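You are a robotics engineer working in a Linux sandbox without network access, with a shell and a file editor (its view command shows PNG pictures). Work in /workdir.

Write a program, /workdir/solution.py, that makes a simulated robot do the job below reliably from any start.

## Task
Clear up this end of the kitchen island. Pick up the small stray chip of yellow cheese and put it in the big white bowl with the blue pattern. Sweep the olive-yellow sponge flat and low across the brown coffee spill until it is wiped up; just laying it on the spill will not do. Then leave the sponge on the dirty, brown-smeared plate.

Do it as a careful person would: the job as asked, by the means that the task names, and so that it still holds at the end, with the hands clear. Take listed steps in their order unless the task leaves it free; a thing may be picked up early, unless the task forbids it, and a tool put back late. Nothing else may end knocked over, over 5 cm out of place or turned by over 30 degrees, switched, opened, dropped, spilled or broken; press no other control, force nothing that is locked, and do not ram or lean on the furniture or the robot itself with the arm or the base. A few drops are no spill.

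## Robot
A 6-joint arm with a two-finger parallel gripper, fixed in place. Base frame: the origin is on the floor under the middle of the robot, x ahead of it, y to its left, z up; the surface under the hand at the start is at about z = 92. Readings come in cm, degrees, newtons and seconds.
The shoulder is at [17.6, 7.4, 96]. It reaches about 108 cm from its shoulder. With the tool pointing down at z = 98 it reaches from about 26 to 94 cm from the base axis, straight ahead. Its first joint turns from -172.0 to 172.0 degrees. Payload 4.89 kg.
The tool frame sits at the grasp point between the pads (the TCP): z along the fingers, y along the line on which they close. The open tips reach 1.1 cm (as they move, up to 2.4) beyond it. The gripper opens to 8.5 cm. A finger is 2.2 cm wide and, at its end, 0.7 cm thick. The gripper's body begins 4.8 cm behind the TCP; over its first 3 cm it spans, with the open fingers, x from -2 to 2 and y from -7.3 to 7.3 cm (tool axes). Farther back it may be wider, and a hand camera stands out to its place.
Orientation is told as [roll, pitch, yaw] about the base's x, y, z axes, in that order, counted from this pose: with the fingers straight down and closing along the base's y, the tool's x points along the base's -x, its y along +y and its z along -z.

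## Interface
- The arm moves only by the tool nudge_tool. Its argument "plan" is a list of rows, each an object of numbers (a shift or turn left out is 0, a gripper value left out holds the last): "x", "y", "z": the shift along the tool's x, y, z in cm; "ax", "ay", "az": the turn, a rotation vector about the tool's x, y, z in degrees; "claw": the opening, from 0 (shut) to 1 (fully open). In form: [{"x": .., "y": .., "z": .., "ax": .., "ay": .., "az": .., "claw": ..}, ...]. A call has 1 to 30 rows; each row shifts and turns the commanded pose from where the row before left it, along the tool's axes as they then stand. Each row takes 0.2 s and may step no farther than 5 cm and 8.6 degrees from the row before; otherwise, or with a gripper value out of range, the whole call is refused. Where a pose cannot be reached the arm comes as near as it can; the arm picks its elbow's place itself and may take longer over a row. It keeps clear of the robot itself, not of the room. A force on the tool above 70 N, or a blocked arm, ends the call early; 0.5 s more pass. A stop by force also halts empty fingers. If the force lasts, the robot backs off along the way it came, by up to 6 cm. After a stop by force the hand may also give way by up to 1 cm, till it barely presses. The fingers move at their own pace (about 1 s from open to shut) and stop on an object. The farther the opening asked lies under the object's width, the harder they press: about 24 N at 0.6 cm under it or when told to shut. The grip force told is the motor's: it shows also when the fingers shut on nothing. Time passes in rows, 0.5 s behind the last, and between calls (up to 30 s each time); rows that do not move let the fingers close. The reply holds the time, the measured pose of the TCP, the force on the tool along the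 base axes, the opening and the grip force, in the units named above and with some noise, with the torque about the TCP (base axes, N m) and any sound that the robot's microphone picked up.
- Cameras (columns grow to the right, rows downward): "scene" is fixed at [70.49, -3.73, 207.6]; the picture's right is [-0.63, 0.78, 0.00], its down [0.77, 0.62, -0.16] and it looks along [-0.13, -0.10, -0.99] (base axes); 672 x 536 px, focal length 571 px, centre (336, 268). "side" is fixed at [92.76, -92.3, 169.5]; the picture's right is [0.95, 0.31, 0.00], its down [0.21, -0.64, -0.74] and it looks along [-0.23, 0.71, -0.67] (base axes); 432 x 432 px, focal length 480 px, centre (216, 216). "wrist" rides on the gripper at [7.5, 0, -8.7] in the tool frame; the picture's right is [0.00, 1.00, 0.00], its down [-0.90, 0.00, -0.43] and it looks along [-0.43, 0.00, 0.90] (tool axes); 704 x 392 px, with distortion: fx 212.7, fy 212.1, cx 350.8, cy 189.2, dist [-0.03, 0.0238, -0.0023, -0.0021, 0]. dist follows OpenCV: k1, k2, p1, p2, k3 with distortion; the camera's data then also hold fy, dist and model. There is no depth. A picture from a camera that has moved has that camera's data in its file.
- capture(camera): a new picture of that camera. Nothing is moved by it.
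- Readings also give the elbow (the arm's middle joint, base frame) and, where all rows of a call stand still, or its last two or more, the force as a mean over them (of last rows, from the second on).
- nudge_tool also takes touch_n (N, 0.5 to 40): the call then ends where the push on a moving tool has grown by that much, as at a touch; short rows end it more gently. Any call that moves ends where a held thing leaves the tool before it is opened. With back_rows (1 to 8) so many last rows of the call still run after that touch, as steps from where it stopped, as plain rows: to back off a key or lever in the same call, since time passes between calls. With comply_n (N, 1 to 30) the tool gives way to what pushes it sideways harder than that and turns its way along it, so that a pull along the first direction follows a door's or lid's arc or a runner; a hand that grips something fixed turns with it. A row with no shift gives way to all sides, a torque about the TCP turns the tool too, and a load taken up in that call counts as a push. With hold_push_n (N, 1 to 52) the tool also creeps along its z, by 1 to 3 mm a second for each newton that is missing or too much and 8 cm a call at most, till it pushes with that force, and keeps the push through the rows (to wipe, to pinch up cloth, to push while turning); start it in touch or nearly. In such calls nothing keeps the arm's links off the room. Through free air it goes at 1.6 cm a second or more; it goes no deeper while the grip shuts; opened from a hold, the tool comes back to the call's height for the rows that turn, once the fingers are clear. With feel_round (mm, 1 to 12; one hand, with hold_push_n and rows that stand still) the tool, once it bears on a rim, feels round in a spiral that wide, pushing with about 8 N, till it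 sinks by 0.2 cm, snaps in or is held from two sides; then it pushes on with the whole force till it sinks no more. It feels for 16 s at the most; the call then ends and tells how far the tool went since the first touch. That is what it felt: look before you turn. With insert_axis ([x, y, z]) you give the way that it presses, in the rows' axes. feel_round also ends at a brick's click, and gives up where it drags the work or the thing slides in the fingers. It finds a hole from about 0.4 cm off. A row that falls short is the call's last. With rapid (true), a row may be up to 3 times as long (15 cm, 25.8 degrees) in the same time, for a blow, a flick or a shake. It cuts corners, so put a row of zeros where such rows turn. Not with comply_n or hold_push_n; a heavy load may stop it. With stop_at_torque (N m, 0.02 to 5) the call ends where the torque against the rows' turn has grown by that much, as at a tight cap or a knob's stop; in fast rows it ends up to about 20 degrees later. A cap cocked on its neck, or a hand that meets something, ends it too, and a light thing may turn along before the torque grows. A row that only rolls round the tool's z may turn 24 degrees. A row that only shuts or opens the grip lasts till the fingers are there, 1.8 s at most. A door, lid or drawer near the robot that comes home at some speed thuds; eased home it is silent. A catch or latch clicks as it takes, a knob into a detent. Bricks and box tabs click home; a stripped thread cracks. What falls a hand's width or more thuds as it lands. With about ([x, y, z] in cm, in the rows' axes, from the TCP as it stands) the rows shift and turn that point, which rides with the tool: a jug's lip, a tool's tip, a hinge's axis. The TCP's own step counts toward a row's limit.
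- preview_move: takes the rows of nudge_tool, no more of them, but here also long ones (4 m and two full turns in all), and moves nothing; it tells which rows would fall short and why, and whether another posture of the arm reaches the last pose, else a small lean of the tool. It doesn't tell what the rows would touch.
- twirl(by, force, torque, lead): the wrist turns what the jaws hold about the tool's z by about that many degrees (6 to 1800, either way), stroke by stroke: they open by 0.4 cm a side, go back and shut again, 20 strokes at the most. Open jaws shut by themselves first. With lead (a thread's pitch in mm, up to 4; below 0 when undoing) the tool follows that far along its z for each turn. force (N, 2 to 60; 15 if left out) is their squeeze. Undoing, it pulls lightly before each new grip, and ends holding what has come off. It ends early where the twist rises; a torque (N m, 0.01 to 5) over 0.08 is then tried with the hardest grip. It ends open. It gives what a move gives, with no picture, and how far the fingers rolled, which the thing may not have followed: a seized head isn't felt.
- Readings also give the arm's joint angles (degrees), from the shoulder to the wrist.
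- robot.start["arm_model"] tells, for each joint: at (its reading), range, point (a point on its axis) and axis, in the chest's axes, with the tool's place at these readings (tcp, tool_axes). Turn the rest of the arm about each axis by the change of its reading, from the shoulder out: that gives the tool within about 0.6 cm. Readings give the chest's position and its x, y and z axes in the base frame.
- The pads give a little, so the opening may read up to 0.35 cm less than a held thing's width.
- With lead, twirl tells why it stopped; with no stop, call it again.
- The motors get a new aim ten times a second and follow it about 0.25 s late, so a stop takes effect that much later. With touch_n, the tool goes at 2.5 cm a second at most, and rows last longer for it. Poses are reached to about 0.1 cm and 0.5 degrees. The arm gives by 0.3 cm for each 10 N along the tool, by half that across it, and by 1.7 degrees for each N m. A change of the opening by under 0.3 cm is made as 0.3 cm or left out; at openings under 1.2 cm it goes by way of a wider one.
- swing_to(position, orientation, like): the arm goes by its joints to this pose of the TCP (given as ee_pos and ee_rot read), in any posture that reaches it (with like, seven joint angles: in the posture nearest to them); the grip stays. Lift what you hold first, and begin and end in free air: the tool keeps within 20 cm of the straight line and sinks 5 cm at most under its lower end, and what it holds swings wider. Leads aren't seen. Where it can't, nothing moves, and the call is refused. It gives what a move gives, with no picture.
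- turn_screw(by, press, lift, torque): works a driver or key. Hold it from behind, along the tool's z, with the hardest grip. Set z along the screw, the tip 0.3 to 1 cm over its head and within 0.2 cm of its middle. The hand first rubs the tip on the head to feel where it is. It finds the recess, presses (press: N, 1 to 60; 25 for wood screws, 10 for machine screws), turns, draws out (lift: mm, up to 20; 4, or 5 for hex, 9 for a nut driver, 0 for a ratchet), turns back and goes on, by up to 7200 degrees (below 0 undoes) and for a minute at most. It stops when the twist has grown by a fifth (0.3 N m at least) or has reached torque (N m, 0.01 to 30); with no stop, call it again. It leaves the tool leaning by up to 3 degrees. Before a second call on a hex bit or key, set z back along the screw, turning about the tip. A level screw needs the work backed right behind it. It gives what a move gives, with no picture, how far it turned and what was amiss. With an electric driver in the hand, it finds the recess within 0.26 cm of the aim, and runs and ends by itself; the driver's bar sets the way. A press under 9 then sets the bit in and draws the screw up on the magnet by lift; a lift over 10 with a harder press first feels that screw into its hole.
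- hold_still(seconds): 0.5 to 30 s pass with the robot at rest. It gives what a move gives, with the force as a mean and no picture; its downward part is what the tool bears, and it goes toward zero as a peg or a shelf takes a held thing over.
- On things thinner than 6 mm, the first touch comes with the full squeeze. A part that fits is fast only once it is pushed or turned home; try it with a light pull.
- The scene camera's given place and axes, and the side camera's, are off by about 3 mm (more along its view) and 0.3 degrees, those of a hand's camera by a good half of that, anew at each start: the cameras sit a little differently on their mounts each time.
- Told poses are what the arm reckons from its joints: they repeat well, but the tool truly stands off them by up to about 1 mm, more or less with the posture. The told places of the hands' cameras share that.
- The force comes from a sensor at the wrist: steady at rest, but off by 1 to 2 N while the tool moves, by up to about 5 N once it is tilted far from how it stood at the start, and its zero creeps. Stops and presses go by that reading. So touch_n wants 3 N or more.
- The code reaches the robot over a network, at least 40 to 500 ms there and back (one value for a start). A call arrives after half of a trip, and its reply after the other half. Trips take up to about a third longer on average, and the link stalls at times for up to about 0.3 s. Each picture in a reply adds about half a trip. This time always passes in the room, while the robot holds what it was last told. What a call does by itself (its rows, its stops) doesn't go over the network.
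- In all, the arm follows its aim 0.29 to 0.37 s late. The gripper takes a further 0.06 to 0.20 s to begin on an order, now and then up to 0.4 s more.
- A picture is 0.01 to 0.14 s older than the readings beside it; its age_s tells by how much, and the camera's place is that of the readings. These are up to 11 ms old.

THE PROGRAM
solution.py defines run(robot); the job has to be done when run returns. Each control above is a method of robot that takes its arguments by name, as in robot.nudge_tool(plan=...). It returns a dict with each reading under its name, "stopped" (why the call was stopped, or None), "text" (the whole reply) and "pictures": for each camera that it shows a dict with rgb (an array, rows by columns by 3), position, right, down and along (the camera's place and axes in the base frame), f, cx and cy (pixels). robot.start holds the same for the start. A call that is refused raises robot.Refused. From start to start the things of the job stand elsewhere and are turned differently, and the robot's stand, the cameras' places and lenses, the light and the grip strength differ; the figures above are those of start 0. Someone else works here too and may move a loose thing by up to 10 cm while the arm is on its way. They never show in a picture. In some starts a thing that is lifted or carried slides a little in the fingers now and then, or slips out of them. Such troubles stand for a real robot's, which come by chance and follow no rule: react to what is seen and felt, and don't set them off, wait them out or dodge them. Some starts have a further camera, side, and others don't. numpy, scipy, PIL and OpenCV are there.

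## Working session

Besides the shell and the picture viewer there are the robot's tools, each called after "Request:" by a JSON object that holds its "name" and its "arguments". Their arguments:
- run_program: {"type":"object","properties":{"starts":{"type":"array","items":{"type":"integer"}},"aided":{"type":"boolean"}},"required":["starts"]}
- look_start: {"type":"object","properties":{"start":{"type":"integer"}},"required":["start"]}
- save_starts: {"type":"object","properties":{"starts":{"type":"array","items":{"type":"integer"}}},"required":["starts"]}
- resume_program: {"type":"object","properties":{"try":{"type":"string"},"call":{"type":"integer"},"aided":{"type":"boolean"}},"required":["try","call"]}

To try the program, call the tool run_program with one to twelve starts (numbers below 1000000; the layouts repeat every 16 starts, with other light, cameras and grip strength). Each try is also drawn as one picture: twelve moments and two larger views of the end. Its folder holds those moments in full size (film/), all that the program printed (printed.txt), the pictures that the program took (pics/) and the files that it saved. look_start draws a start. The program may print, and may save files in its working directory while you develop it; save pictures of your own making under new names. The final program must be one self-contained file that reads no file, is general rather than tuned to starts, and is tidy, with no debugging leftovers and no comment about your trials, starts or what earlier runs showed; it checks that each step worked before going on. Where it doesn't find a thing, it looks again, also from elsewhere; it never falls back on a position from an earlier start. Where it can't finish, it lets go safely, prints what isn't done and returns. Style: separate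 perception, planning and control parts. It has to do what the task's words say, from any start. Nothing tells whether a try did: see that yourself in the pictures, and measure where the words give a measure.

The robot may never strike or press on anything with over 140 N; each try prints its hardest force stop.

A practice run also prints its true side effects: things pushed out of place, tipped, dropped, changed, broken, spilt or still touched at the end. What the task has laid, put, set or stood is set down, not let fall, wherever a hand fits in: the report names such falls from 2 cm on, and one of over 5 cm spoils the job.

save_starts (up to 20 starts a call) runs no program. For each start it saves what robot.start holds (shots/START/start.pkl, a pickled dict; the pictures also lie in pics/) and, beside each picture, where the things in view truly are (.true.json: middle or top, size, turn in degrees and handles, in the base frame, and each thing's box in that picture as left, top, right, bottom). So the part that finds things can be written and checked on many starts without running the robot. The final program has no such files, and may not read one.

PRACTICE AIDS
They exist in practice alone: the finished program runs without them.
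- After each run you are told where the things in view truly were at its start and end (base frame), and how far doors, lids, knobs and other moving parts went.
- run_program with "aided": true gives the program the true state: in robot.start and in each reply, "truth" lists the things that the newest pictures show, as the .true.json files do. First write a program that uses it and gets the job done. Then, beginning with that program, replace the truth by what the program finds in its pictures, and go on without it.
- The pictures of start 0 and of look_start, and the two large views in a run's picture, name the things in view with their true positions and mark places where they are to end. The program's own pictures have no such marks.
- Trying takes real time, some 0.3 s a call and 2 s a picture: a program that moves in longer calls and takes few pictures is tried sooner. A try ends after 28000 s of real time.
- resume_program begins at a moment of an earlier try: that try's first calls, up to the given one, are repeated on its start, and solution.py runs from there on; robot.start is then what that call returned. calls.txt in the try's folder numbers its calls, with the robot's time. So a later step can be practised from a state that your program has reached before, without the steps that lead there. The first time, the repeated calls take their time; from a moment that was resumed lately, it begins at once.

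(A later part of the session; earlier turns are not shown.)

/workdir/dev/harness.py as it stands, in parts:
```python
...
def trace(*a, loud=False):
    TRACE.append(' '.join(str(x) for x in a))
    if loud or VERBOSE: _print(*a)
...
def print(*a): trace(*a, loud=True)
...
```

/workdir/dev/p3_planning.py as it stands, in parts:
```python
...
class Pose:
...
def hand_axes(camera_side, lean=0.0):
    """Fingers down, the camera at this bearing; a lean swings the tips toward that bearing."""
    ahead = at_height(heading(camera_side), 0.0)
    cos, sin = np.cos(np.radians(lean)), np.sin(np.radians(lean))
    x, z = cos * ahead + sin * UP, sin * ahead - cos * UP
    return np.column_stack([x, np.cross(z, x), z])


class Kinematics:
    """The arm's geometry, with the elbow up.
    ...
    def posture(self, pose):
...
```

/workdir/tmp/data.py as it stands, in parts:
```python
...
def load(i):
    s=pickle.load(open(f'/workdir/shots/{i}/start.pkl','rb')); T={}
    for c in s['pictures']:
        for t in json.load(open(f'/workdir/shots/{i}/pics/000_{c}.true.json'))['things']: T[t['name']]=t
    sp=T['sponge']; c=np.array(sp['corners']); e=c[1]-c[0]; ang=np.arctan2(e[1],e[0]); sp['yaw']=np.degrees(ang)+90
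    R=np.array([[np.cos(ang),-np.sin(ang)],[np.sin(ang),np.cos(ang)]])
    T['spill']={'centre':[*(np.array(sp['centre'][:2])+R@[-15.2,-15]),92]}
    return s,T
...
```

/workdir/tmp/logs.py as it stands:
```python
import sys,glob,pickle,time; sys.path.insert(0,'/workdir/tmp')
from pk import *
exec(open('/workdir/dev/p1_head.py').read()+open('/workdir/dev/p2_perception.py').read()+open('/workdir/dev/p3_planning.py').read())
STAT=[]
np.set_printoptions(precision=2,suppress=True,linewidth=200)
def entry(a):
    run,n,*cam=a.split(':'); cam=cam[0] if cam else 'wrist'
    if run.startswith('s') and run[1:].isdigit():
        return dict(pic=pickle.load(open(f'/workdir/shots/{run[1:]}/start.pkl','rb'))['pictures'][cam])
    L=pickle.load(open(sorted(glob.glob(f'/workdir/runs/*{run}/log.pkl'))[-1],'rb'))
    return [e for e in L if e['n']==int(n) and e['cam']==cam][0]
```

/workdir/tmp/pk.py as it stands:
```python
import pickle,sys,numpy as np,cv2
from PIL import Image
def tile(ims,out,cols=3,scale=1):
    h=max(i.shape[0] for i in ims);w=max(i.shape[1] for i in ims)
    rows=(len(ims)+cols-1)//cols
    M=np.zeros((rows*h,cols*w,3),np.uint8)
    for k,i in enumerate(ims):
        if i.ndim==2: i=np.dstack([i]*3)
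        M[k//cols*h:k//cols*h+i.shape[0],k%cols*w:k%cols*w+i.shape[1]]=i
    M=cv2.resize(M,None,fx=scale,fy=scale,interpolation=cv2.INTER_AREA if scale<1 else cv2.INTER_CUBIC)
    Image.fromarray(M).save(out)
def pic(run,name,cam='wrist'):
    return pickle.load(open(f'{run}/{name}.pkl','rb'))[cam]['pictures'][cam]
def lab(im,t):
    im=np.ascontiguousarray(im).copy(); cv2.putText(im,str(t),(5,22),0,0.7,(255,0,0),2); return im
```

```bash
cd /workdir && cat > tmp/fore.py <<'E'
import sys,os,re; sys.path.insert(0,'/workdir/tmp')
from logs import *
def pose(p,r): return Pose(np.array(p),Rotation.from_euler('xyz',r,degrees=True).as_matrix()@hand_axes(180))
s=pickle.load(open('/workdir/shots/0/start.pkl','rb')); k=Kinematics(s); print('wrist',k.wrist,'offset',k.offset,'hand',k.hand,k.pivot)
for f in sorted(glob.glob('/workdir/runs/01[05689]_*/trace.txt')):
    best=None
    for l in open(f):
        m=re.match(r"(\d+) (\[.*?\]) \d+ t \S+ (\[.*?\]) (\[.*?\])",l)
        if m:
            P=pose(eval(m[3]),eval(m[4])); q=k.posture(P); lean=np.degrees(np.arccos(-P.axes[2,2]))
            if lean>70 and 'blocked' not in l: continue
            if 'blocked' in l: print('   blocked',f[14:26],q[2]+k.pivot[2]); continue
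            if best is None or q[2]<best[0]: best=(q[2],m[1],m[2],lean,P.position)
    if best[0]+k.pivot[2]<112: print(f[14:26],'%.1f'%(best[0]+k.pivot[2]),best[1],best[2],'%.0f'%best[3],best[4])
E
python3 tmp/fore.py; for r in 212 216 217; do echo == $r; cut -c1-170 runs/019_start$r/trace.txt | grep -v "sight \(bowl\|plate\|spill\|sponge\)" | awk '/^1[4-9] /{f=1} f' | head -46; done
```

```text
wrist 10.004769000000001 offset 13.396268000000001 hand 24.203770000000006 [ 5.98  0.01 96.  ]
010_start101 111.8 52 ['release', 'set_gap'] 30 [ 95.26 -42.71  95.8 ]
010_start103 111.6 21 ['set_down', 'feel_toward'] 30 [ 97.73 -41.86  95.56]
010_start107 111.9 22 ['set_down', 'rest'] 30 [ 99.52 -36.61  95.77]
015_start108 110.9 24 ['release', 'set_gap'] 32 [ 39.51 -96.11  95.59]
015_start113 112.0 22 ['set_down', 'rest'] 30 [ 94.71 -47.21  95.98]
015_start114 110.9 23 ['release', 'set_gap'] 32 [ 46.68 -92.6   95.64]
015_start115 111.6 20 ['set_down', 'feel_toward'] 32 [ 98.08 -41.19  96.33]
015_start117 111.9 22 ['set_down', 'rest'] 30 [ 95.42 -42.75  95.82]
015_start119 111.5 22 ['set_down', 'feel_toward'] 30 [ 97.84 -42.26  95.54]
016_start202 105.3 94 ['pick_up', 'set_gap'] 65 [ 65.18   0.12 104.05]
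016_start203 111.7 41 ['set_down', 'feel_toward'] 30 [ 99.41 -36.38  95.68]
016_start205 104.8 38 ['pick_up', 'set_gap'] 50 [ 60.92 -34.37  94.85]
016_start208 105.4 88 ['pick_up', 'straight'] 65 [ 64.98  -5.18 104.04]
018_start209 111.1 41 ['set_down', 'feel_toward'] 32 [ 94.37 -46.92  95.86]
018_start210 111.6 20 ['set_down', 'feel_toward'] 32 [ 46.55 -91.98  96.28]
018_start211 111.1 41 ['set_down', 'feel_toward'] 32 [ 97.98 -41.11  95.8 ]
018_start213 111.8 41 ['set_down', 'feel_toward'] 30 [ 95.82 -42.85  95.74]
018_start215 111.5 41 ['set_down', 'feel_toward'] 30 [ 97.48 -41.95  95.5 ]
   blocked 019_start212 100.00187228055142
019_start217 111.8 53 ['set_down', 'feel_toward'] 30 [ 85.03 -41.44  95.72]
   blocked 019_start218 100.03486752842865
019_start219 110.9 47 ['release', 'set_gap'] 32 [100.19 -36.39  95.62]
   blocked 019_start221 99.98365855004671
   blocked 019_start222 100.02555224056594
019_start222 110.4 51 ['set_down', 'feel_toward'] 34 [ 92.54 -46.89  95.87]
   blocked 019_start223 99.91893930331253
== 212
14 ['rise', 'straight'] 5 t 24.7 [49.93, -55.54, 99.78] [0.1, -0.1, -114.3] F [0.0, 0.3, -0.9] gap 2.56 35.0 q 73.0 51.8  
15 ['pick_up', 'rise'] 5 t 26.4 [49.92, -55.51, 106.98] [0.1, -0.1, -114.3] F [-0.3, 0.1, -0.9] gap 2.56 35.0 q 64.7 51.8  
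16 ['pick_up', 'travel'] 11 t 28.1 [65.9, -50.84, 106.67] [5.3, 7.4, -132.6] F [-0.7, 0.3, -0.7] gap 1.22 0.1 q 52.2 80.6 stopped in row 5: the held thing left the tool; 
Setback: stopped in row 5: the held thing left the tool; the commanded pose is now the measured one
17 ['get_clear', 'rest'] 0 t 29.2 [65.88, -50.86, 106.68] [5.4, 7.5, -132.6] F [-0.6, 0.2, -0.5] gap 1.22 0.1 q 52.3 80.5  
18 ['release', 'set_gap'] 1 t 30.5 [65.88, -50.86, 106.68] [5.4, 7.5, -132.6] F [-0.7, 0.2, -0.8] gap 3.13 0.2 q 52.3 80.5  
19 ['look_closely', 'travel'] 4 t 32.0 [61.29, -56.53, 106.99] [0.0, 0.3, -130.4] F [0.1, 0.7, -0.4] gap 3.13 0.1 q 41.1 74.9  
   truth 20 hard cheese [49.8, -55.5, 93.0] -> [63.1, -53.6, 93.0] 0
   sight cheese 212 err [0.1  0.09] dyaw -1.5 (2.6, 2.0, 2.4) doubt 0.14
21 ['look_closely', 'travel'] 3 t 33.4 [58.04, -58.98, 107.0] [0.0, 0.3, -133.0] F [-0.1, 0.5, -0.5] gap 3.13 0.0 q 42.6 74.5  
   sight cheese 212 err [0.07 0.07] dyaw -1.5 (2.6, 2.4, 2.0) doubt 0.15
   sight cheese 212 err [0.07 0.07] dyaw -1.5 (2.6, 2.4, 2.0) doubt 0.15
25 ['pick_up', 'set_gap'] 1 t 35.2 [58.04, -58.98, 107.0] [0.0, 0.2, -133.0] F [-0.1, 0.7, -0.3] gap 5.26 0.0 q 42.6 74.5  
26 ['pick_up', 'travel'] 4 t 36.7 [63.2, -53.55, 106.99] [0.0, -0.2, -130.5] F [0.0, -0.5, -0.6] gap 5.26 0.0 q 43.7 77.6  
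27 ['pick_up', 'travel'] 17 t 40.8 [63.16, -53.54, 99.83] [0.0, -0.2, -130.5] F [0.1, 0.4, -0.6] gap 5.26 0.1 q 54.0 77.5  
28 ['settle', 'rest'] 0 t 41.9 [63.16, -53.53, 99.84] [0.0, -0.2, -130.5] F [0.1, 0.3, -0.2] gap 5.26 0.1 q 54.0 77.5  
   sight cheese 212 err [0.14 0.18] dyaw -1.5 (2.6, 2.4, 2.0) doubt 0.13
30 ['pick_up', 'feel_toward'] 15 t 45.7 [63.16, -53.56, 94.85] [0.0, -0.2, -130.5] F [-0.1, -0.2, 0.1] gap 5.26 0.0 q 59.3 77.5  
   sight cheese 212 err [0.16 0.2 ] dyaw 0.0 (2.6, 2.4, 2.0) doubt 0.19
32 ['pick_up', 'set_gap'] 1 t 47.5 [63.16, -53.56, 94.86] [0.0, -0.2, -130.5] F [-0.1, 0.1, 0.6] gap 2.56 35.0 q 59.3 77.5  
33 ['rise', 'straight'] 5 t 49.1 [63.12, -53.55, 99.87] [0.0, -0.2, -130.5] F [-0.5, 0.0, -0.9] gap 2.56 34.9 q 54.1 77.5  
34 ['pick_up', 'rise'] 5 t 50.9 [63.14, -53.52, 107.02] [0.0, -0.2, -130.5] F [-0.1, -0.5, -1.2] gap 2.56 34.9 q 43.7 77.5  
35 ['look_closely', 'travel'] 12 t 53.3 [81.5, -43.86, 106.47] [8.5, 10.2, -167.3] F [-0.8, 0.0, 0.3] gap 1.22 0.1 q 35.9 128.6 stopped in row 7: the held thing left the 
Setback: stopped in row 7: the held thing left the tool; the commanded pose is now the measured one
36 ['get_clear', 'rest'] 0 t 54.3 [81.5, -43.87, 106.47] [8.5, 10.3, -167.2] F [-0.8, -0.1, 0.2] gap 1.22 0.1 q 36.2 128.5  
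37 ['release', 'set_gap'] 1 t 55.6 [81.5, -43.87, 106.47] [8.6, 10.3, -167.2] F [-1.0, -0.2, 0.2] gap 3.13 0.0 q 36.2 128.5  
38 ['look_closely', 'travel'] 9 t 58.1 [73.65, -46.25, 107.06] [0.1, 0.2, -120.0] F [0.6, -0.3, -0.5] gap 3.13 0.0 q 29.0 76.2  
   truth 39 hard cheese [63.1, -53.6, 93.0] -> [78.4, -50.2, 93.0] 0
   sight cheese 212 err [0.03 0.37] dyaw -2.0 (2.6, 2.4, 2.0) doubt 0.20
40 ['look_closely', 'travel'] 4 t 59.7 [69.93, -51.31, 106.97] [0.1, 0.2, -124.2] F [0.1, 0.3, -0.3] gap 3.13 0.0 q 29.0 76.0  
   sight cheese 212 err [-0.04  0.17] dyaw 2.5 (2.6, 2.4, 2.0) doubt 0.16
   sight cheese 212 err [-0.04  0.17] dyaw 2.5 (2.6, 2.4, 2.0) doubt 0.16
44 ['pick_up', 'set_gap'] 1 t 61.5 [69.94, -51.3, 106.98] [0.1, 0.2, -124.7] F [-0.1, 0.2, -0.8] gap 5.26 0.1 q 29.0 76.5  
45 ['pick_up', 'travel'] 6 t 63.4 [74.59, -48.2, 107.01] [0.0, 9.8, -148.3] F [-0.7, -0.3, -0.5] gap 5.26 0.0 q 28.9 101.4  
46 ['pick_up', 'travel'] 15 t 67.1 [77.02, -50.91, 101.83] [0.0, 9.9, -148.3] F [-0.6, 0.1, 0.2] gap 5.26 0.1 q 20.8 101.3  
47 ['settle', 'rest'] 0 t 68.1 [77.02, -50.92, 101.84] [0.1, 9.9, -148.3] F [-0.2, 0.0, -0.2] gap 5.26 0.1 q 20.8 101.3  
   sight cheese 212 err [0.19 0.07] dyaw -0.5 (2.6, 2.4, 2.0) doubt 0.14
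49 ['pick_up', 'feel_toward'] 20 t 72.9 [78.02, -50.32, 94.98] [0.1, 9.9, -148.3] F [-1.0, 0.1, 0.0] gap 5.26 0.1 q 32.2 102.1  
   sight cheese 212 err [0.19 0.11] dyaw -0.5 (2.6, 2.4, 2.0) doubt 0.17
51 ['pick_up', 'set_gap'] 1 t 74.5 [78.02, -50.31, 94.99] [0.1, 9.9, -148.3] F [-1.1, 0.1, 0.2] gap 2.56 35.0 q 32.2 102.1  
52 ['rise', 'straight'] 6 t 76.4 [77.01, -50.93, 101.79] [0.0, 9.9, -148.3] F [-0.4, 0.2, -1.1] gap 2.56 18.8 q 21.0 101.3  
53 ['pick_up', 'rise'] 5 t 78.1 [74.57, -48.32, 106.97] [0.1, 9.9, -148.3] F [-0.8, -0.1, -1.2] gap 2.56 34.3 q 28.9 101.3  
54 ['look_closely', 'travel'] 9 t 81.0 [91.39, -31.43, 107.05] [-0.1, 18.0, 163.5] F [-0.9, 0.5, -0.3] gap 2.56 34.8 q 28.1 167.4  
   truth 55 hard cheese [78.4, -50.2, 93.0] -> [92.0, -31.6, 105.2] 8
56 ['put_cheese_in_bowl', 'straight'] 3 t 82.8 [91.44, -31.7, 107.09] [-0.1, 18.0, 163.5] F [-1.1, 0.8, -0.5] gap 2.56 35.3 q 27.3 167.2  
57 ['settle', 'rest'] 0 t 83.9 [91.43, -31.7, 107.09] [-0.1, 18.0, 163.5] F [-0.8, 0.7, -0.7] gap 2.56 34.8 q 27.3 167.2  
== 216
14 ['rise', 'straight'] 5 t 29.8 [8.1, -70.87, 99.86] [-0.1, -0.2, 146.7] F [0.0, 0.0, 0.0] gap 2.36 39.7 q 72.3 114.1  
15 ['pick_up', 'rise'] 5 t 31.9 [8.1, -70.85, 107.09] [-0.1, -0.2, 146.7] F [0.0, 0.4, -0.2] gap 2.36 39.2 q 63.8 114.1  
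16 ['pick_up', 'travel'] 8 t 34.5 [28.49, -82.02, 107.1] [0.3, 9.9, 151.2] F [-1.2, 0.3, 0.0] gap 2.36 40.7 q 30.8 123.1  
17 ['pick_up', 'travel'] 13 t 37.7 [28.4, -82.05, 103.12] [0.3, 9.9, 151.2] F [-1.6, 0.0, 0.7] gap 2.36 39.6 q 38.5 123.1 stopped in row 12: the force on the tool changed
Setback: stopped in row 12: the force on the tool changed by as much as was asked; the commanded pose now lies on the row's line, as far along as the tool got
18 ['get_clear', 'rest'] 0 t 39.0 [28.42, -82.04, 103.13] [0.2, 10.0, 151.2] F [-1.3, 0.2, 0.8] gap 2.36 39.9 q 38.5 123.1  
19 ['rise', 'straight'] 4 t 40.8 [28.41, -82.07, 106.91] [-0.1, 10.0, 151.1] F [-0.9, 0.2, 0.2] gap 2.36 40.2 q 30.6 123.1  
20 ['look_closely', 'travel'] 7 t 43.6 [37.72, -82.8, 106.86] [0.0, 12.2, 114.7] F [-1.0, -0.1, -0.2] gap 2.36 39.7 q 25.9 167.1  
   truth 21 hard cheese [8.0, -71.2, 93.0] -> [37.9, -83.3, 105.1] 12
22 ['put_cheese_in_bowl', 'straight'] 3 t 46.0 [38.05, -82.5, 106.96] [0.0, 12.2, 114.7] F [-0.8, -0.4, 0.0] gap 2.36 39.8 q 26.7 167.3  
23 ['settle', 'rest'] 0 t 47.3 [38.05, -82.5, 106.94] [0.0, 12.2, 114.7] F [-0.5, -0.4, -0.2] gap 2.36 39.7 q 26.7 167.3  
24 ['set_down', 'feel_toward'] 30 t 54.3 [39.38, -85.41, 96.01] [0.0, 12.2, 114.7] F [-0.3, -0.3, -0.1] gap 2.36 39.7 q 30.8 167.8  
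25 ['set_down', 'feel_toward'] 3 t 55.8 [39.47, -85.5, 95.62] [0.0, 12.3, 114.7] F [-0.3, -0.4, 1.0] gap 2.36 39.8 q 30.7 167.8 stopped in row 3: the force on the tool ch
26 ['set_down', 'rest'] 0 t 57.1 [39.47, -85.5, 95.63] [0.0, 12.2, 114.7] F [-0.3, -0.1, 0.4] gap 2.36 39.7 q 30.7 167.8  
27 ['release', 'set_gap'] 1 t 58.7 [39.46, -85.5, 95.63] [0.0, 12.2, 114.7] F [-0.5, -0.1, 0.4] gap 3.32 0.0 q 30.7 167.8  
28 ['rise', 'straight'] 8 t 61.2 [38.05, -82.49, 106.97] [0.0, 12.2, 114.7] F [-0.4, 0.0, -0.2] gap 3.32 0.1 q 26.7 167.4  
29 ['put_cheese_in_bowl', 'set_gap'] 1 t 63.2 [38.05, -82.49, 106.97] [0.0, 12.2, 114.7] F [0.1, -0.1, -0.4] gap 8.52 0.0 q 26.7 167.4  
   truth 30 hard cheese [37.9, -83.3, 105.1] -> [39.7, -86.1, 93.6] 0
   sight cheese 212 err [0.27 0.05] dyaw 0.0 (2.4, 2.0, 2.6) doubt 0.24
   sight cheese 569 err [-0.36 -0.09] dyaw 10.5 (2.6, 2.4, 2.0) doubt 1.31
   sight cheese 376 err [ 1.   -0.01] dyaw 10.5 (2.6, 2.4, 2.0) doubt 1.66
34 ['get_clear', 'rest'] 0 t 66.5 [38.05, -82.49, 106.97] [0.0, 12.2, 114.7] F [-0.3, -0.2, -0.4] gap 8.52 0.1 q 26.7 167.4  
35 ['look_closely', 'travel'] 23 t 72.0 [32.54, -50.58, 107.1] [0.0, -0.1, -144.9] F [-0.3, 0.4, 0.5] gap 8.52 0.1 q 90.4 69.0  
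   sight cheese 212 none
   sight cheese 569 err [-0.35 -0.13] dyaw 18.0 (2.6, 2.4, 2.0) doubt 1.00
   sight cheese 376 err [ 0.89 -0.08] dyaw 3.0 (2.6, 2.4, 2.0) doubt 1.30
39 ['pick_up', 'set_gap'] 1 t 75.2 [32.55, -50.6, 107.04] [0.0, -0.1, -144.9] F [0.0, 0.5, 0.6] gap 7.4 0.2 q 90.5 69.0  
40 ['pick_up', 'travel'] 4 t 76.9 [38.81, -45.7, 107.07] [0.0, -0.3, -135.0] F [-0.4, -0.1, 0.2] gap 7.4 0.1 q 91.9 67.0  
41 ['pick_up', 'travel'] 16 t 81.1 [38.75, -45.71, 100.31] [0.0, -0.2, -135.1] F [0.1, -0.1, 0.1] gap 7.4 0.0 q 99.3 67.0  
42 ['settle', 'rest'] 0 t 82.4 [38.75, -45.71, 100.32] [0.0, -0.2, -135.1] F [-0.2, -0.1, 0.5] gap 7.4 0.1 q 99.3 67.0  
44 ['pick_up', 'feel_toward'] 15 t 86.8 [38.8, -45.73, 95.37] [0.0, -0.2, -135.1] F [-0.2, 0.0, 0.4] gap 7.4 0.1 q 103.8 67.0  
46 ['pick_up', 'set_gap'] 1 t 89.1 [38.79, -45.75, 95.55] [0.1, -0.3, -135.1] F [-0.4, 0.5, 3.7] gap 4.24 6.1 q 103.7 67.0  
47 ['rise', 'straight'] 5 t 91.0 [38.76, -45.72, 100.33] [0.0, -0.2, -135.1] F [-0.2, 0.0, 0.2] gap 4.2 4.6 q 99.3 67.0  
48 ['pick_up', 'rise'] 5 t 93.0 [38.76, -45.7, 107.1] [0.0, -0.2, -135.1] F [0.2, 0.3, 0.1] gap 4.2 4.6 q 91.9 67.0  
49 ['look_for_stains', 'travel'] 10 t 96.0 [8.45, -47.81, 110.16] [0.1, -0.1, -165.6] F [0.2, -0.5, 0.0] gap 4.2 4.3 q 100.1 62.2  
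   truth 50 sponge [38.9, -46.0, 93.6] -> [8.4, -47.9, 107.9] 
   sight cheese 212 none
   sight cheese 569 err [-0.29 -0.13] dyaw 9.0 (2.6, 2.4, 2.0) doubt 0.65
   sight cheese 376 err [ 0.75 -0.11] dyaw 3.0 (2.6, 2.4, 2.0) doubt 1.28
   stains 64.92 in sight 0.9709618874773139
53 ['press_sponge_down', 'travel'] 5 t 99.9 [12.1, -39.41, 107.15] [0.1, 0.0, -150.1] F [-0.2, 0.1, 0.0] gap 4.2 4.8 q 113.7 49.2  
54 ['press_sponge_down', 'travel'] 22 t 105.2 [12.08, -39.47, 97.34] [0.1, 0.0, -150.1] F [0.0, 0.1, 0.8] gap 4.2 4.9 q 125.4 49.2  
55 ['settle', 'rest'] 0 t 106.5 [12.08, -39.47, 97.35] [0.1, 0.0, -150.1] F [0.2, 0.2, 0.6] gap 4.2 4.5 q 125.4 49.2  
56 ['press_sponge_down', 'rest'] 0 t 107.8 [12.08, -39.47, 97.35] [0.1, 0.0, -150.1] F [0.1, 0.2, 0.4] gap 4.2 4.3 q 125.4 49.2  
57 ['press_sponge_down', 'feel_toward'] 7 t 110.2 [12.08, -39.5, 95.55] [0.2, 0.0, -150.1] F [0.0, 0.8, 4.3] gap 4.24 6.4 q 127.3 49.2  
58 ['press_sponge_down', 'rest'] 0 t 111.5 [12.08, -39.5, 95.54] [0.2, 0.0, -150.1] F [0.2, 0.9, 4.3] gap 4.24 5.6 q 127.3 49.2  
== 217
14 ['rise', 'straight'] 5 t 29.9 [54.67, -42.84, 99.8] [-0.1, 0.0, -139.4] F [-0.4, 0.8, -1.1] gap 2.57 38.2 q 84.8 86.2  
15 ['pick_up', 'rise'] 5 t 31.9 [54.64, -42.8, 107.04] [-0.1, 0.0, -139.4] F [0.4, 0.5, -0.3] gap 2.57 38.7 q 76.9 86.2  
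16 ['pick_up', 'travel'] 8 t 34.6 [72.94, -42.47, 107.04] [0.2, 10.2, -178.7] F [-1.3, 0.5, -0.2] gap 2.57 38.9 q 54.1 134.9  
17 ['pick_up', 'travel'] 13 t 38.3 [72.89, -42.43, 101.96] [0.2, 10.2, -178.7] F [-0.2, 0.6, 0.3] gap 2.57 38.5 q 60.6 134.8  
18 ['pick_up', 'feel_toward'] 19 t 42.7 [73.85, -42.34, 96.47] [0.1, 10.2, -178.7] F [-0.5, 0.9, -0.2] gap 2.57 38.5 q 64.2 135.3 stopped in row 17: the force on the tool
FAULT: cheese put under the rim 12.2
19 ['pick_up', 'set_gap'] 1 t 44.4 [73.87, -42.34, 96.5] [0.2, 10.2, -178.7] F [-0.4, 0.3, -0.1] gap 4.52 0.1 q 64.1 135.4  
20 ['rise', 'straight'] 5 t 46.4 [72.99, -42.48, 101.83] [0.2, 10.2, -178.7] F [0.2, 0.7, -0.3] gap 4.52 0.0 q 60.6 134.8  
21 ['pick_up', 'rise'] 4 t 48.2 [72.92, -42.52, 107.02] [0.2, 10.2, -178.7] F [-0.6, 0.8, -0.2] gap 4.52 0.0 q 54.1 134.8  
Setback: injected drop
22 ['get_clear', 'rest'] 0 t 49.8 [72.94, -42.52, 107.02] [0.2, 10.2, -178.7] F [-0.4, 1.0, -0.4] gap 4.52 0.1 q 54.0 134.8  
23 ['release', 'set_gap'] 1 t 51.4 [72.93, -42.52, 107.02] [0.2, 10.2, -178.7] F [-0.4, 0.8, -0.4] gap 5.54 0.0 q 54.0 134.8  
24 ['look_closely', 'travel'] 14 t 55.4 [63.3, -50.2, 107.03] [-0.1, 0.2, -93.0] F [0.6, 0.8, -0.1] gap 5.54 0.1 q 50.2 41.6  
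   truth 25 hard cheese [54.7, -42.9, 93.0] -> [75.5, -42.1, 93.0] 0
   sight cheese 212 err [ 0.   -0.04] dyaw 2.0 (2.6, 2.4, 2.0) doubt 0.64
   sight cheese 212 err [ 0.   -0.04] dyaw 2.0 (2.6, 2.4, 2.0) doubt 0.64
28 ['pick_up', 'set_gap'] 1 t 59.4 [63.31, -50.21, 107.02] [-0.1, 0.2, -93.1] F [0.8, 0.8, 0.2] gap 5.23 0.0 q 50.1 41.7  
29 ['pick_up', 'travel'] 13 t 63.0 [71.76, -42.63, 107.06] [-0.1, 20.0, -174.2] F [-0.4, 0.8, -0.3] gap 5.23 0.1 q 65.3 128.1  
30 ['pick_up', 'travel'] 10 t 66.0 [71.78, -42.61, 103.47] [-0.1, 20.0, -174.1] F [-0.3, 0.7, 0.6] gap 5.23 0.0 q 69.2 128.0  
31 ['settle', 'rest'] 0 t 67.5 [71.78, -42.61, 103.49] [-0.1, 20.0, -174.1] F [-0.5, 0.5, 0.5] gap 5.23 0.0 q 69.2 128.0  
32 ['pick_up', 'feel_toward'] 25 t 73.0 [74.46, -42.35, 96.34] [0.0, 20.1, -174.1] F [-0.7, 1.6, 1.1] gap 5.23 0.1 q 71.1 129.8 stopped in row 23: the force on the tool c
Setback: the fingers met something on their way to the cheese
33 ['get_clear', 'rest'] 0 t 74.4 [74.46, -42.35, 96.35] [-0.1, 20.0, -174.1] F [-0.8, 1.3, 0.5] gap 5.23 0.0 q 71.1 129.7  
34 ['rise', 'straight'] 6 t 76.7 [71.64, -42.49, 103.46] [-0.1, 20.0, -174.1] F [-1.0, 0.9, 0.8] gap 5.23 0.1 q 69.7 128.0  
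35 ['get_clear', 'rise'] 4 t 78.6 [71.66, -42.52, 107.05] [0.0, 20.0, -174.1] F [-0.4, 1.5, 0.3] gap 5.23 0.0 q 65.7 128.0  
36 ['look_closely', 'travel'] 13 t 82.3 [62.95, -49.51, 106.97] [0.2, 0.1, -95.3] F [0.2, 0.6, 0.5] gap 5.23 0.0 q 52.7 44.0  
   sight cheese 212 err [-0.01 -0.03] dyaw 2.0 (2.6, 2.4, 2.0) doubt 0.66
   sight cheese 212 err [-0.01 -0.03] dyaw 2.0 (2.6, 2.4, 2.0) doubt 0.66
40 ['pick_up', 'set_gap'] 1 t 85.8 [62.96, -49.49, 106.97] [0.2, 0.1, -95.4] F [0.3, 0.5, 0.3] gap 5.23 0.1 q 52.7 44.1  
41 ['pick_up', 'travel'] 13 t 89.4 [68.81, -42.82, 107.01] [-0.3, 30.2, -173.9] F [-1.4, 0.9, 1.0] gap 5.23 0.0 q 78.2 125.0  
42 ['pick_up', 'travel'] 7 t 91.9 [68.84, -42.82, 104.52] [-0.2, 30.2, -173.8] F [-1.0, 1.9, 0.6] gap 5.23 0.0 q 80.6 125.0  
43 ['settle', 'rest'] 0 t 93.4 [68.84, -42.82, 104.54] [-0.2, 30.2, -173.8] F [-0.9, 1.4, 0.5] gap 5.23 0.1 q 80.6 125.0  
44 ['pick_up', 'feel_toward'] 30 t 100.5 [74.24, -42.13, 95.1] [-0.2, 30.1, -174.3] F [-1.0, 2.1, 0.6] gap 5.23 0.1 q 80.1 129.6  
45 ['pick_up', 'set_gap'] 1 t 102.4 [74.24, -42.15, 95.13] [-0.2, 30.2, -174.3] F [-1.1, 2.2, 1.1] gap 2.57 39.1 q 80.1 129.6  
46 ['rise', 'straight'] 8 t 105.0 [68.82, -42.74, 104.6] [-0.2, 30.2, -174.3] F [-1.3, 1.3, 0.0] gap 2.57 38.4 q 80.8 125.5  
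47 ['pick_up', 'rise'] 3 t 106.6 [68.84, -42.76, 106.97] [-0.3, 30.1, -174.3] F [-1.1, 0.7, -0.2] gap 2.57 38.7 q 78.4 125.6  
48 ['look_closely', 'travel'] 6 t 109.3 [82.32, -40.23, 107.24] [0.1, 30.0, 155.8] F [-1.6, 0.7, -0.5] gap 2.57 38.5 q 62.6 167.3  
   truth 49 hard cheese [75.5, -42.1, 93.0] -> [83.5, -40.8, 105.2] 0
50 ['put_cheese_in_bowl', 'straight'] 3 t 112.5 [81.84, -40.0, 107.28] [0.0, 30.0, 155.9] F [-1.0, 0.3, -1.0] gap 2.57 38.5 q 64.0 167.2  
51 ['settle', 'rest'] 0 t 114.1 [81.85, -40.0, 107.28] [0.0, 30.0, 155.9] F [-1.1, 0.5, -1.1] gap 2.57 38.7 q 64.0 167.2  
52 ['set_down', 'feel_toward'] 30 t 121.1 [84.78, -41.31, 96.43] [0.1, 30.1, 155.9] F [-0.5, 0.9, -0.2] gap 2.57 38.8 q 64.9 167.7  
53 ['set_down', 'feel_toward'] 4 t 123.1 [85.03, -41.44, 95.72] [0.0, 30.1, 155.9] F [-0.5, 0.9, 0.0] gap 2.57 38.4 q 64.6 167.8 stopped in row 4: the force on the tool c
54 ['set_down', 'rest'] 0 t 124.6 [85.03, -41.44, 95.72] [0.0, 30.1, 155.9] F [-0.2, 1.0, -0.3] gap 2.57 38.9 q 64.6 167.8  
55 ['release', 'set_gap'] 1 t 126.0 [85.03, -41.44, 95.72] [0.0, 30.1, 155.9] F [-0.3, 0.9, -0.5] gap 3.51 0.0 q 64.6 167.8  
56 ['rise', 'straight'] 8 t 128.6 [81.85, -39.97, 107.12] [0.0, 30.1, 155.9] F [-1.1, 1.3, -1.1] gap 3.51 0.0 q 64.1 167.2  
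57 ['put_cheese_in_bowl', 'set_gap'] 1 t 130.5 [81.86, -39.97, 107.11] [0.0, 30.1, 155.9] F [-0.9, 1.1, -0.9] gap 8.5 0.0 q 64.1 167.2  /workdir/tmp/fore.py:10: RuntimeWarning: invalid value encountered in arccos
  P=pose(eval(m[3]),eval(m[4])); q=k.posture(P); lean=np.degrees(np.arccos(-P.axes[2,2]))
```

```bash
cd /workdir && cat dev/build.sh && wc -l dev/p*.py && cat dev/p1_head.py dev/p2_perception.py
```

```text
#!/bin/bash
# usage: build.sh final | dev USE_TRUTH VERBOSE NO_SIDE [extra]
cd /workdir
cat dev/p1_head.py dev/p2_perception.py dev/p3_planning.py dev/p4_control.py > solution.py
if [ "$1" = dev ]; then echo "USE_TRUTH, VERBOSE, NO_SIDE = $2, $3, $4" >> solution.py; cat dev/harness.py >> solution.py; [ -n "$5" ] && cat "$5" >> solution.py; fi
python3 -m py_compile solution.py
   89 dev/p1_head.py
  321 dev/p2_perception.py
  313 dev/p3_planning.py
  492 dev/p4_control.py
 1215 total
"""Clears the island: cheese into the bowl, spill wiped up, sponge onto the plate.

Lengths are in cm, angles in degrees and forces in newtons; places are in the base frame.
"""
from dataclasses import dataclass, replace
from functools import lru_cache
from itertools import product

import cv2
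import numpy as np
from scipy.spatial.transform import Rotation

COUNTER_Z = 92.0
UP = np.array([0.0, 0.0, 1.0])


@dataclass(frozen=True)
class Colour:
    """A yellowish colour, against the counter's."""
    brightness: float
    yellowness: float
    limits: tuple       # the yellowness at which a patch is outlined, each with a factor of doubt
    faint: bool = False  # smears and reflections are like it, but have no clean edge


@dataclass(frozen=True)
class Block:
    """A block: its sides, longest first, and the colours that its top may have."""
    size: tuple
    colours: tuple


@dataclass(frozen=True)
class Crockery:
    """A round dish: the height of its inside over the counter, from its middle to its edge."""
    radii: tuple
    heights: tuple
    bed: float          # what lies within this radius lies in the dish, not under its rim
    taper: float = 0.0  # by how much its outside draws in for each cm below the rim

    @property
    def radius(self):
        return self.radii[-1]

    @property
    def rim_z(self):
        return COUNTER_Z + self.heights[-1]

    def surface_z(self, distance):
        """The height of the inside at this distance from the middle; beyond it, the rim's."""
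        return COUNTER_Z + np.interp(distance, self.radii, self.heights)

    def gap(self, distance, z):
        """How far a point at this distance from the middle and this height is from the dish."""
        outside = self.radius - self.taper * np.maximum(self.rim_z - 0.5 - z, 0.0)
        return np.maximum(distance - outside, z - self.surface_z(distance))


YELLOW = Colour(brightness=0.03, yellowness=0.30, limits=((0.13, 1.0), (0.2, 1.5)))
RIND = Colour(brightness=-0.27, yellowness=0.13, limits=((0.05, 2.0),), faint=True)
OLIVE = Colour(brightness=-0.17, yellowness=0.25, limits=YELLOW.limits)
CHEESE = Block(size=(2.6, 2.4, 2.0), colours=(YELLOW, RIND))
SPONGE = Block(size=(8.6, 5.6, 3.2), colours=(OLIVE,))
BOWL = Crockery(radii=(4.6, 9.1, 10.1, 11.3, 12.0), heights=(0.6, 4.3, 6.4, 8.7, 8.7),
                bed=8.0, taper=0.55)
PLATE = Crockery(radii=(6.1, 8.1, 10.0), heights=(0.9, 1.6, 2.0), bed=8.5)
DISHES = {"bowl": BOWL, "plate": PLATE}
BLOCKS = {"sponge": SPONGE, "cheese": CHEESE}


def heading(angle):
    """The level unit vector(s) at this angle from the base's x axis."""
    angle = np.radians(angle)
    return np.stack([np.cos(angle), np.sin(angle)], axis=-1)


def bearing(vector):
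    return float(np.degrees(np.arctan2(vector[1], vector[0])))


def length(vectors):
    return np.linalg.norm(vectors, axis=-1)


def at_height(xy, z):
    xy = np.asarray(xy, float)[..., :2]
    return np.concatenate([xy, np.full(xy.shape[:-1] + (1,), float(z))], axis=-1)


# ------------------------------------------------------------------------------------------
# Perception
# ------------------------------------------------------------------------------------------

WORK_RANGE = (28.0, 125.0)
CIRCLE = heading(np.arange(0, 360, 7.5))
BURNT_OUT = 248     # a colour this bright may be brighter than it reads


@dataclass(frozen=True)
class Sighting:
    """Where a thing was seen; of two sightings the one with less doubt counts."""
    xy: np.ndarray
    doubt: float
    yaw: float = 0.0            # of a block's long side
    size: tuple = None          # a block's length, width and height as it lies
    outline: np.ndarray = None  # of a spill


@dataclass(frozen=True)
class Zone:
    """The part of the counter in which a thing is looked for."""
    middle: np.ndarray
    radius: float

    def holds(self, xy):
        return in_work_range(xy) & (length(xy - self.middle) < self.radius)


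def surest(sightings):
    return min(filter(None, sightings), key=lambda seen: seen.doubt, default=None)


def in_work_range(xy):
    distance = length(xy)
    return (distance > WORK_RANGE[0]) & (distance < WORK_RANGE[1])


class View:
    """A picture with its geometry, and its colours measured against the counter's.

    The three tones are log ratios, zero on the bare counter: brightness, red over green and
    green over blue. So the light and the camera's colour cast drop out.
    """

    def __init__(self, picture):
        self.origin = np.array(picture["position"], float)
        self.axes = np.array([picture[key] for key in ("right", "down", "along")], float)
        self.focal = np.array([picture["f"], picture.get("fy", picture["f"])], float)
        self.centre = np.array([picture["cx"], picture["cy"]], float) - 0.5
        self.lens = np.array(picture.get("dist", np.zeros(5)), float)
        smooth = cv2.GaussianBlur(np.asarray(picture["rgb"], np.float32), (0, 0), 0.7)
        red, green, blue = cv2.split(np.log(smooth + 6.0))
        self.tones = np.dstack([green, red - green, green - blue])
        burnt = smooth[..., :2] > BURNT_OUT
        self.tones -= self._counter_tones(burnt[..., 0])
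        ratios = self.tones[..., 1:]
        ratios[burnt] = np.maximum(ratios[burnt], 0.0)

    def _counter_tones(self, burnt):
        steps = np.arange(-WORK_RANGE[1], WORK_RANGE[1], 1.5)
        grid = np.stack(np.meshgrid(steps, steps), axis=-1)
        spots = self._pixels_of(grid[in_work_range(grid)], COUNTER_Z)
        if len(spots[0]) < 50:
            spots = np.nonzero(np.ones_like(burnt))
        tones = self.tones[spots]
        bright = tones[:, 0] >= np.percentile(tones[:, 0], 90) - 0.45
        sound = bright & ~burnt[spots]
        return np.median(tones[sound if sound.sum() > 0.2 * bright.sum() else bright], axis=0)

    def _distort(self, ideal):
        k1, k2, p1, p2, k3 = self.lens[:5]
        x, y = ideal[..., 0], ideal[..., 1]
        r2 = x * x + y * y
        gain = 1 + r2 * (k1 + r2 * (k2 + r2 * k3))
        return np.stack([x * gain + 2 * p1 * x * y + p2 * (r2 + 2 * x * x),
                         y * gain + p1 * (r2 + 2 * y * y) + 2 * p2 * x * y], axis=-1)

    def project(self, points):
        """The pixels of these points, and which of them lie in the picture."""
        local = (points - self.origin) @ self.axes.T
        ideal = np.clip(local[..., :2] / np.maximum(local[..., 2:], 1e-3), -4, 4)
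        pixels = self._distort(ideal) * self.focal + self.centre
        limit = np.array(self.tones.shape[1::-1]) - 1
        return pixels, (local[..., 2] > 0) & np.all((pixels >= 0) & (pixels <= limit), axis=-1)

    def on_plane(self, pixels, z):
        """Where the pixels' rays meet the level plane at z (far away, if they don't)."""
        seen = (np.asarray(pixels, float) - self.centre) / self.focal
        ideal = seen.copy()
        for _ in range(20):
            ideal += 0.5 * (seen - self._distort(ideal))
        rays = at_height(ideal, 1.0) @ self.axes
        scale = (self.origin[2] - z) / np.maximum(-rays[..., 2:], 1e-3)
        return self.origin[:2] + rays[..., :2] * scale

    def _pixels_of(self, xy, z):
        pixels, inside = self.project(at_height(xy, z))
        columns, rows = np.round(pixels[inside]).astype(int).T
        return rows, columns

    def tones_at(self, xy, z):
        """The tones of those of the places that lie in the picture."""
        return self.tones[self._pixels_of(xy, z)]

    def pixel_size(self, xy):
        """How much of the counter a pixel covers there."""
        offset = at_height(xy, COUNTER_Z) - self.origin
        return float(length(offset) ** 2 / abs(offset[2]) / self.focal[0])

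    def from_above(self, corner, shape, step, z):
        """The tones on the plane at z as a map, rows along y, and where the map is valid."""
        columns, rows = np.meshgrid(np.arange(shape[1]), np.arange(shape[0]))
        pixels, inside = self.project(at_height(np.dstack([columns, rows]) * step + corner, z))
        return cv2.remap(self.tones, pixels.astype(np.float32), None, cv2.INTER_LINEAR,
                         borderMode=cv2.BORDER_REPLICATE), inside


def is_counter(tones):
    return (tones[..., 0] > -0.65) & (np.abs(tones[..., 1:]).max(axis=-1) < 0.13)


def is_yellow(tones, least=0.13):
    bright, red, yellow = np.moveaxis(tones, -1, 0)
    return (yellow - red > least) & (yellow > 0.17) & (red < 0.24) & (bright > -1.3)


def is_coffee(tones):
    bright, red, yellow = np.moveaxis(tones, -1, 0)
    return (red > 0.24) & (yellow > 0.3) & (bright < -0.3) & (bright > -1.9)


def is_brownish(tones):
    """Coffee, even as a thin film."""
    bright, red, yellow = np.moveaxis(tones, -1, 0)
    return (red > 0.15) & (yellow > 0.2) & (bright < -0.15)


def is_pale(tones):
    """Counter or crockery, in light or shade."""
    return (tones[..., 0] > -0.9) & ~is_yellow(tones) & ~is_coffee(tones)


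def share(flags):
    return float(np.mean(flags)) if len(flags) else 0.0


def blobs(mask, least_pixels):
    """The convex outline in pixels, and the pixel count, of each patch of the mask."""
    contours, _ = cv2.findContours(mask.astype(np.uint8), cv2.RETR_EXTERNAL,
                                   cv2.CHAIN_APPROX_SIMPLE)
    corners = 0.4 * np.array([[1, 1], [1, -1], [-1, 1], [-1, -1]])
    for contour in contours:
        count = cv2.contourArea(contour) + cv2.arcLength(contour, True) / 2 + 1
        if count >= least_pixels:
            hull = cv2.convexHull((contour + corners).reshape(-1, 2).astype(np.float32))
            yield hull[:, 0], count / cv2.contourArea(hull)


def bare_border(view, outline, z, margin, most_yellow=np.inf):
    """How much of a line around the outline has the counter's colour."""
    middle = (outline.max(axis=0) + outline.min(axis=0)) / 2
    reach = ((outline - middle) @ CIRCLE.T).max(axis=0) + margin
    tones = view.tones_at(middle + CIRCLE * reach[:, None], z)
    return np.count_nonzero(is_counter(tones) & (tones[:, 2] < most_yellow)) / len(CIRCLE)


def fit_block(view, hull, size, floor_z, with_sides):
    """The place and turn at which a block of this size, or its top, best fills the outline."""
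    outline = view.on_plane(hull, floor_z + size[2])
    middle = (outline.max(axis=0) + outline.min(axis=0)) / 2
    yaws = np.arange(0.0, 180.0, 1.5)
    signs = np.array([[1, 1], [1, -1], [-1, 1], [-1, -1]]) / 2
    corners = (middle + signs[:, :1] * size[0] * heading(yaws)[:, None]
               + signs[:, 1:] * size[1] * heading(yaws + 90)[:, None])
    if with_sides:
        shrink = 1 - size[2] / (view.origin[2] - floor_z)
        foot = view.origin[:2] + (corners - view.origin[:2]) * shrink
        corners = np.concatenate([corners, foot], axis=1)
    excess = (outline @ CIRCLE.T).max(axis=0) - (corners @ CIRCLE.T).max(axis=1)
    shifts = 2 * excess @ CIRCLE / len(CIRCLE)
    misfits = np.sqrt(np.mean((excess - shifts @ CIRCLE.T) ** 2, axis=1))
    best = np.argmin(misfits)
    return Sighting(middle + shifts[best], misfits[best], yaws[best], size)


def judge_block(view, hull, block, colour, floor_z):
    """The sighting of the block, if this patch has its shape and colour and lies free."""
    long, wide, thin = block.size
    ways_to_lie = (block.size, (long, thin, wide), (wide, thin, long))
    fits = [fit_block(view, hull, way, floor_z, with_sides=True) for way in ways_to_lie]
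    fits.append(fit_block(view, hull, block.size, floor_z, with_sides=False))
    fit = min(fits, key=lambda way: way.doubt * (1 if way.size == block.size else 1.6))
    pixel = view.pixel_size(fit.xy)
    misfit = fit.doubt / (0.07 * long + 0.7 * pixel)
    top_z = floor_z + fit.size[2]
    top = view.tones_at(fit.xy + CIRCLE * thin / 4, top_z)
    around = view.tones_at(fit.xy + CIRCLE * (0.7 * long + 2.0), floor_z + thin / 2)
    coloured = share(is_yellow(top, least=0.65 * colour.yellowness))
    if misfit > 1 or coloured < 0.5 or share(is_pale(around)) < 0.4:
        return None
    bright, red, yellow = np.median(top, axis=0)
    off_colour = (((bright - colour.brightness) / 0.35) ** 2
                  + ((yellow - red - colour.yellowness) / 0.08) ** 2)
    if colour.faint:
        edge = bare_border(view, view.on_plane(hull, top_z), top_z, 0.4 + 1.5 * pixel, yellow - 0.15)
        if edge < 0.85 or off_colour > 1:
            return None
    clutter = 1 - share(is_counter(around))
    return replace(fit, doubt=pixel * (1 + misfit + off_colour) * (1 + 3 * clutter))


def find_block(view, zone, block, floor_z):
    """The block, on any of its faces; floor_z(xy) is the height of what it may lie on.

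    Where a yellowish reflection runs into it, the stricter of two masks parts them.
    """
    found = []
    for colour in block.colours:
        for least, caution in colour.limits:
            for hull, solidity in blobs(is_yellow(view.tones, least), least_pixels=12):
                rough = view.on_plane(hull.mean(axis=0), COUNTER_Z + block.size[2])
                if solidity > 0.7 and zone.holds(rough):
                    seen = judge_block(view, hull, block, colour, floor_z(rough))
                    found.append(seen and replace(seen, doubt=seen.doubt * caution))
    return surest(found)


def rim_votes(view, dish, corner, shape, step):
    """For each place of a map, how much of the dish's rim shows as an edge around it."""
    tones, valid = view.from_above(corner, shape, step, dish.rim_z - 0.1)
    tones = cv2.GaussianBlur(tones * np.float32([1, 2, 2]), (0, 0), 0.8)
    slope = cv2.Sobel(tones, cv2.CV_32F, 1, 0) + 1j * cv2.Sobel(tones, cv2.CV_32F, 0, 1)
    edges = valid * (slope ** 2).sum(axis=2) / ((np.abs(slope) ** 2).sum(axis=2) + 0.1 ** 2)
    half = int((dish.radius + 1) / step)
    steps = np.arange(-half, half + 1) * step
    offsets = steps + 1j * steps[:, None]
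    ring = np.exp(-0.5 * ((np.abs(offsets) - dish.radius + 0.1) / 0.2) ** 2)
    ring = ring / ring.sum() * np.exp(2j * np.angle(offsets))
    return sum(cv2.filter2D(np.float32(part(edges)), -1, np.float32(part(ring)),
                            borderType=cv2.BORDER_CONSTANT) for part in (np.real, np.imag))


def find_dish(view, zone, dish, looks_right):
    """The dish, by its round rim and its colour; where it is expected, less rim need show."""
    step = 0.25
    span = zone.radius + dish.radius + 1
    corner, shape = zone.middle - span, (int(2 * span / step),) * 2
    votes = rim_votes(view, dish, corner, shape, step)
    untried, found = votes.copy(), []
    for _ in range(5):
        _, score, _, peak = cv2.minMaxLoc(untried)
        cv2.circle(untried, peak, int(4 / step), 0.0, -1)
        xy = corner + step * np.array(peak)
        if not zone.holds(xy):
            continue
        columns, rows = np.round(peak + CIRCLE * 1.5 / step).astype(int).T
        evidence = score * (score - votes[rows, columns].mean())
        inside = np.concatenate([xy + CIRCLE * dish.radius * part for part in (0.3, 0.6, 0.85)])
        tones = view.tones_at(inside, dish.rim_z)
        lit = tones[tones[:, 0] > -0.9]
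        needed = 0.05 if length(xy - zone.middle) < 2.5 else 0.19
        if evidence > needed and len(lit) > 0.3 * len(inside) and looks_right(lit):
            found.append(Sighting(xy, view.pixel_size(xy) * (0.4 / evidence) ** 1.5))
    return surest(found)


def find_bowl(view, zone):
    return find_dish(view, zone, BOWL, lambda tones: share(tones[:, 1] < 0.12) > 0.7)


def find_plate(view, zone):
    def smeared(tones):
        return share((tones[:, 1] > 0.06) & is_pale(tones)) > 0.1

    return find_dish(view, zone, PLATE, smeared)


def find_spill(view, zone):
    """The brown puddle that lies on the bare counter."""
    mask = cv2.morphologyEx(is_coffee(view.tones).astype(np.uint8), cv2.MORPH_CLOSE,
                            np.ones((3, 3), np.uint8))
    found = []
    for hull, solidity in blobs(mask, least_pixels=40):
        outline = view.on_plane(hull, COUNTER_Z).astype(np.float32)
        middle, radius = cv2.minEnclosingCircle(outline)
        xy = np.array(middle)
        compact = solidity > 0.5 and cv2.contourArea(outline) > 1.2 * radius ** 2
        if not (zone.holds(xy) and compact and 2.5 < radius < 9):
            continue
        bare = bare_border(view, outline, COUNTER_Z, margin=1.5)
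        if bare > 0.6:
            found.append(Sighting(xy, view.pixel_size(xy) * (10 - 9 * bare), outline=outline))
    return surest(found)


def find_stains(view, spill, dishes):
    """The spots in and around the spill that are still brown, and how much of it is in sight."""
    step = 0.2
    half = int((length(spill.outline - spill.xy).max() + 2) / step)
    steps = np.arange(-half, half + 1) * step
    offsets = np.stack(np.meshgrid(steps, steps), axis=-1)
    beyond = (offsets @ CIRCLE.T - ((spill.outline - spill.xy) @ CIRCLE.T).max(axis=0)).max(axis=2)
    spots = spill.xy + offsets
    tones, valid = view.from_above(spots[0, 0], beyond.shape, step, COUNTER_Z)
    for middle, dish in dishes:
        valid &= length(spots - middle) > dish.radius + 1.5
    brown = valid & is_brownish(tones) & (beyond < 2)
    brown = cv2.morphologyEx(brown.astype(np.uint8), cv2.MORPH_OPEN, np.ones((2, 2), np.uint8)) > 0
    in_sight = share((brown | valid & is_pale(tones))[beyond < 0])
    return spots[brown], in_sight


def most_trusted(sightings):
    """The best of the sightings that most agree with each other."""
    def backing(seen):
        return sum(1 / other.doubt for other in sightings if length(other.xy - seen.xy) < 3)

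    return max(sightings, key=lambda seen: backing(seen) + 1 / seen.doubt)
```

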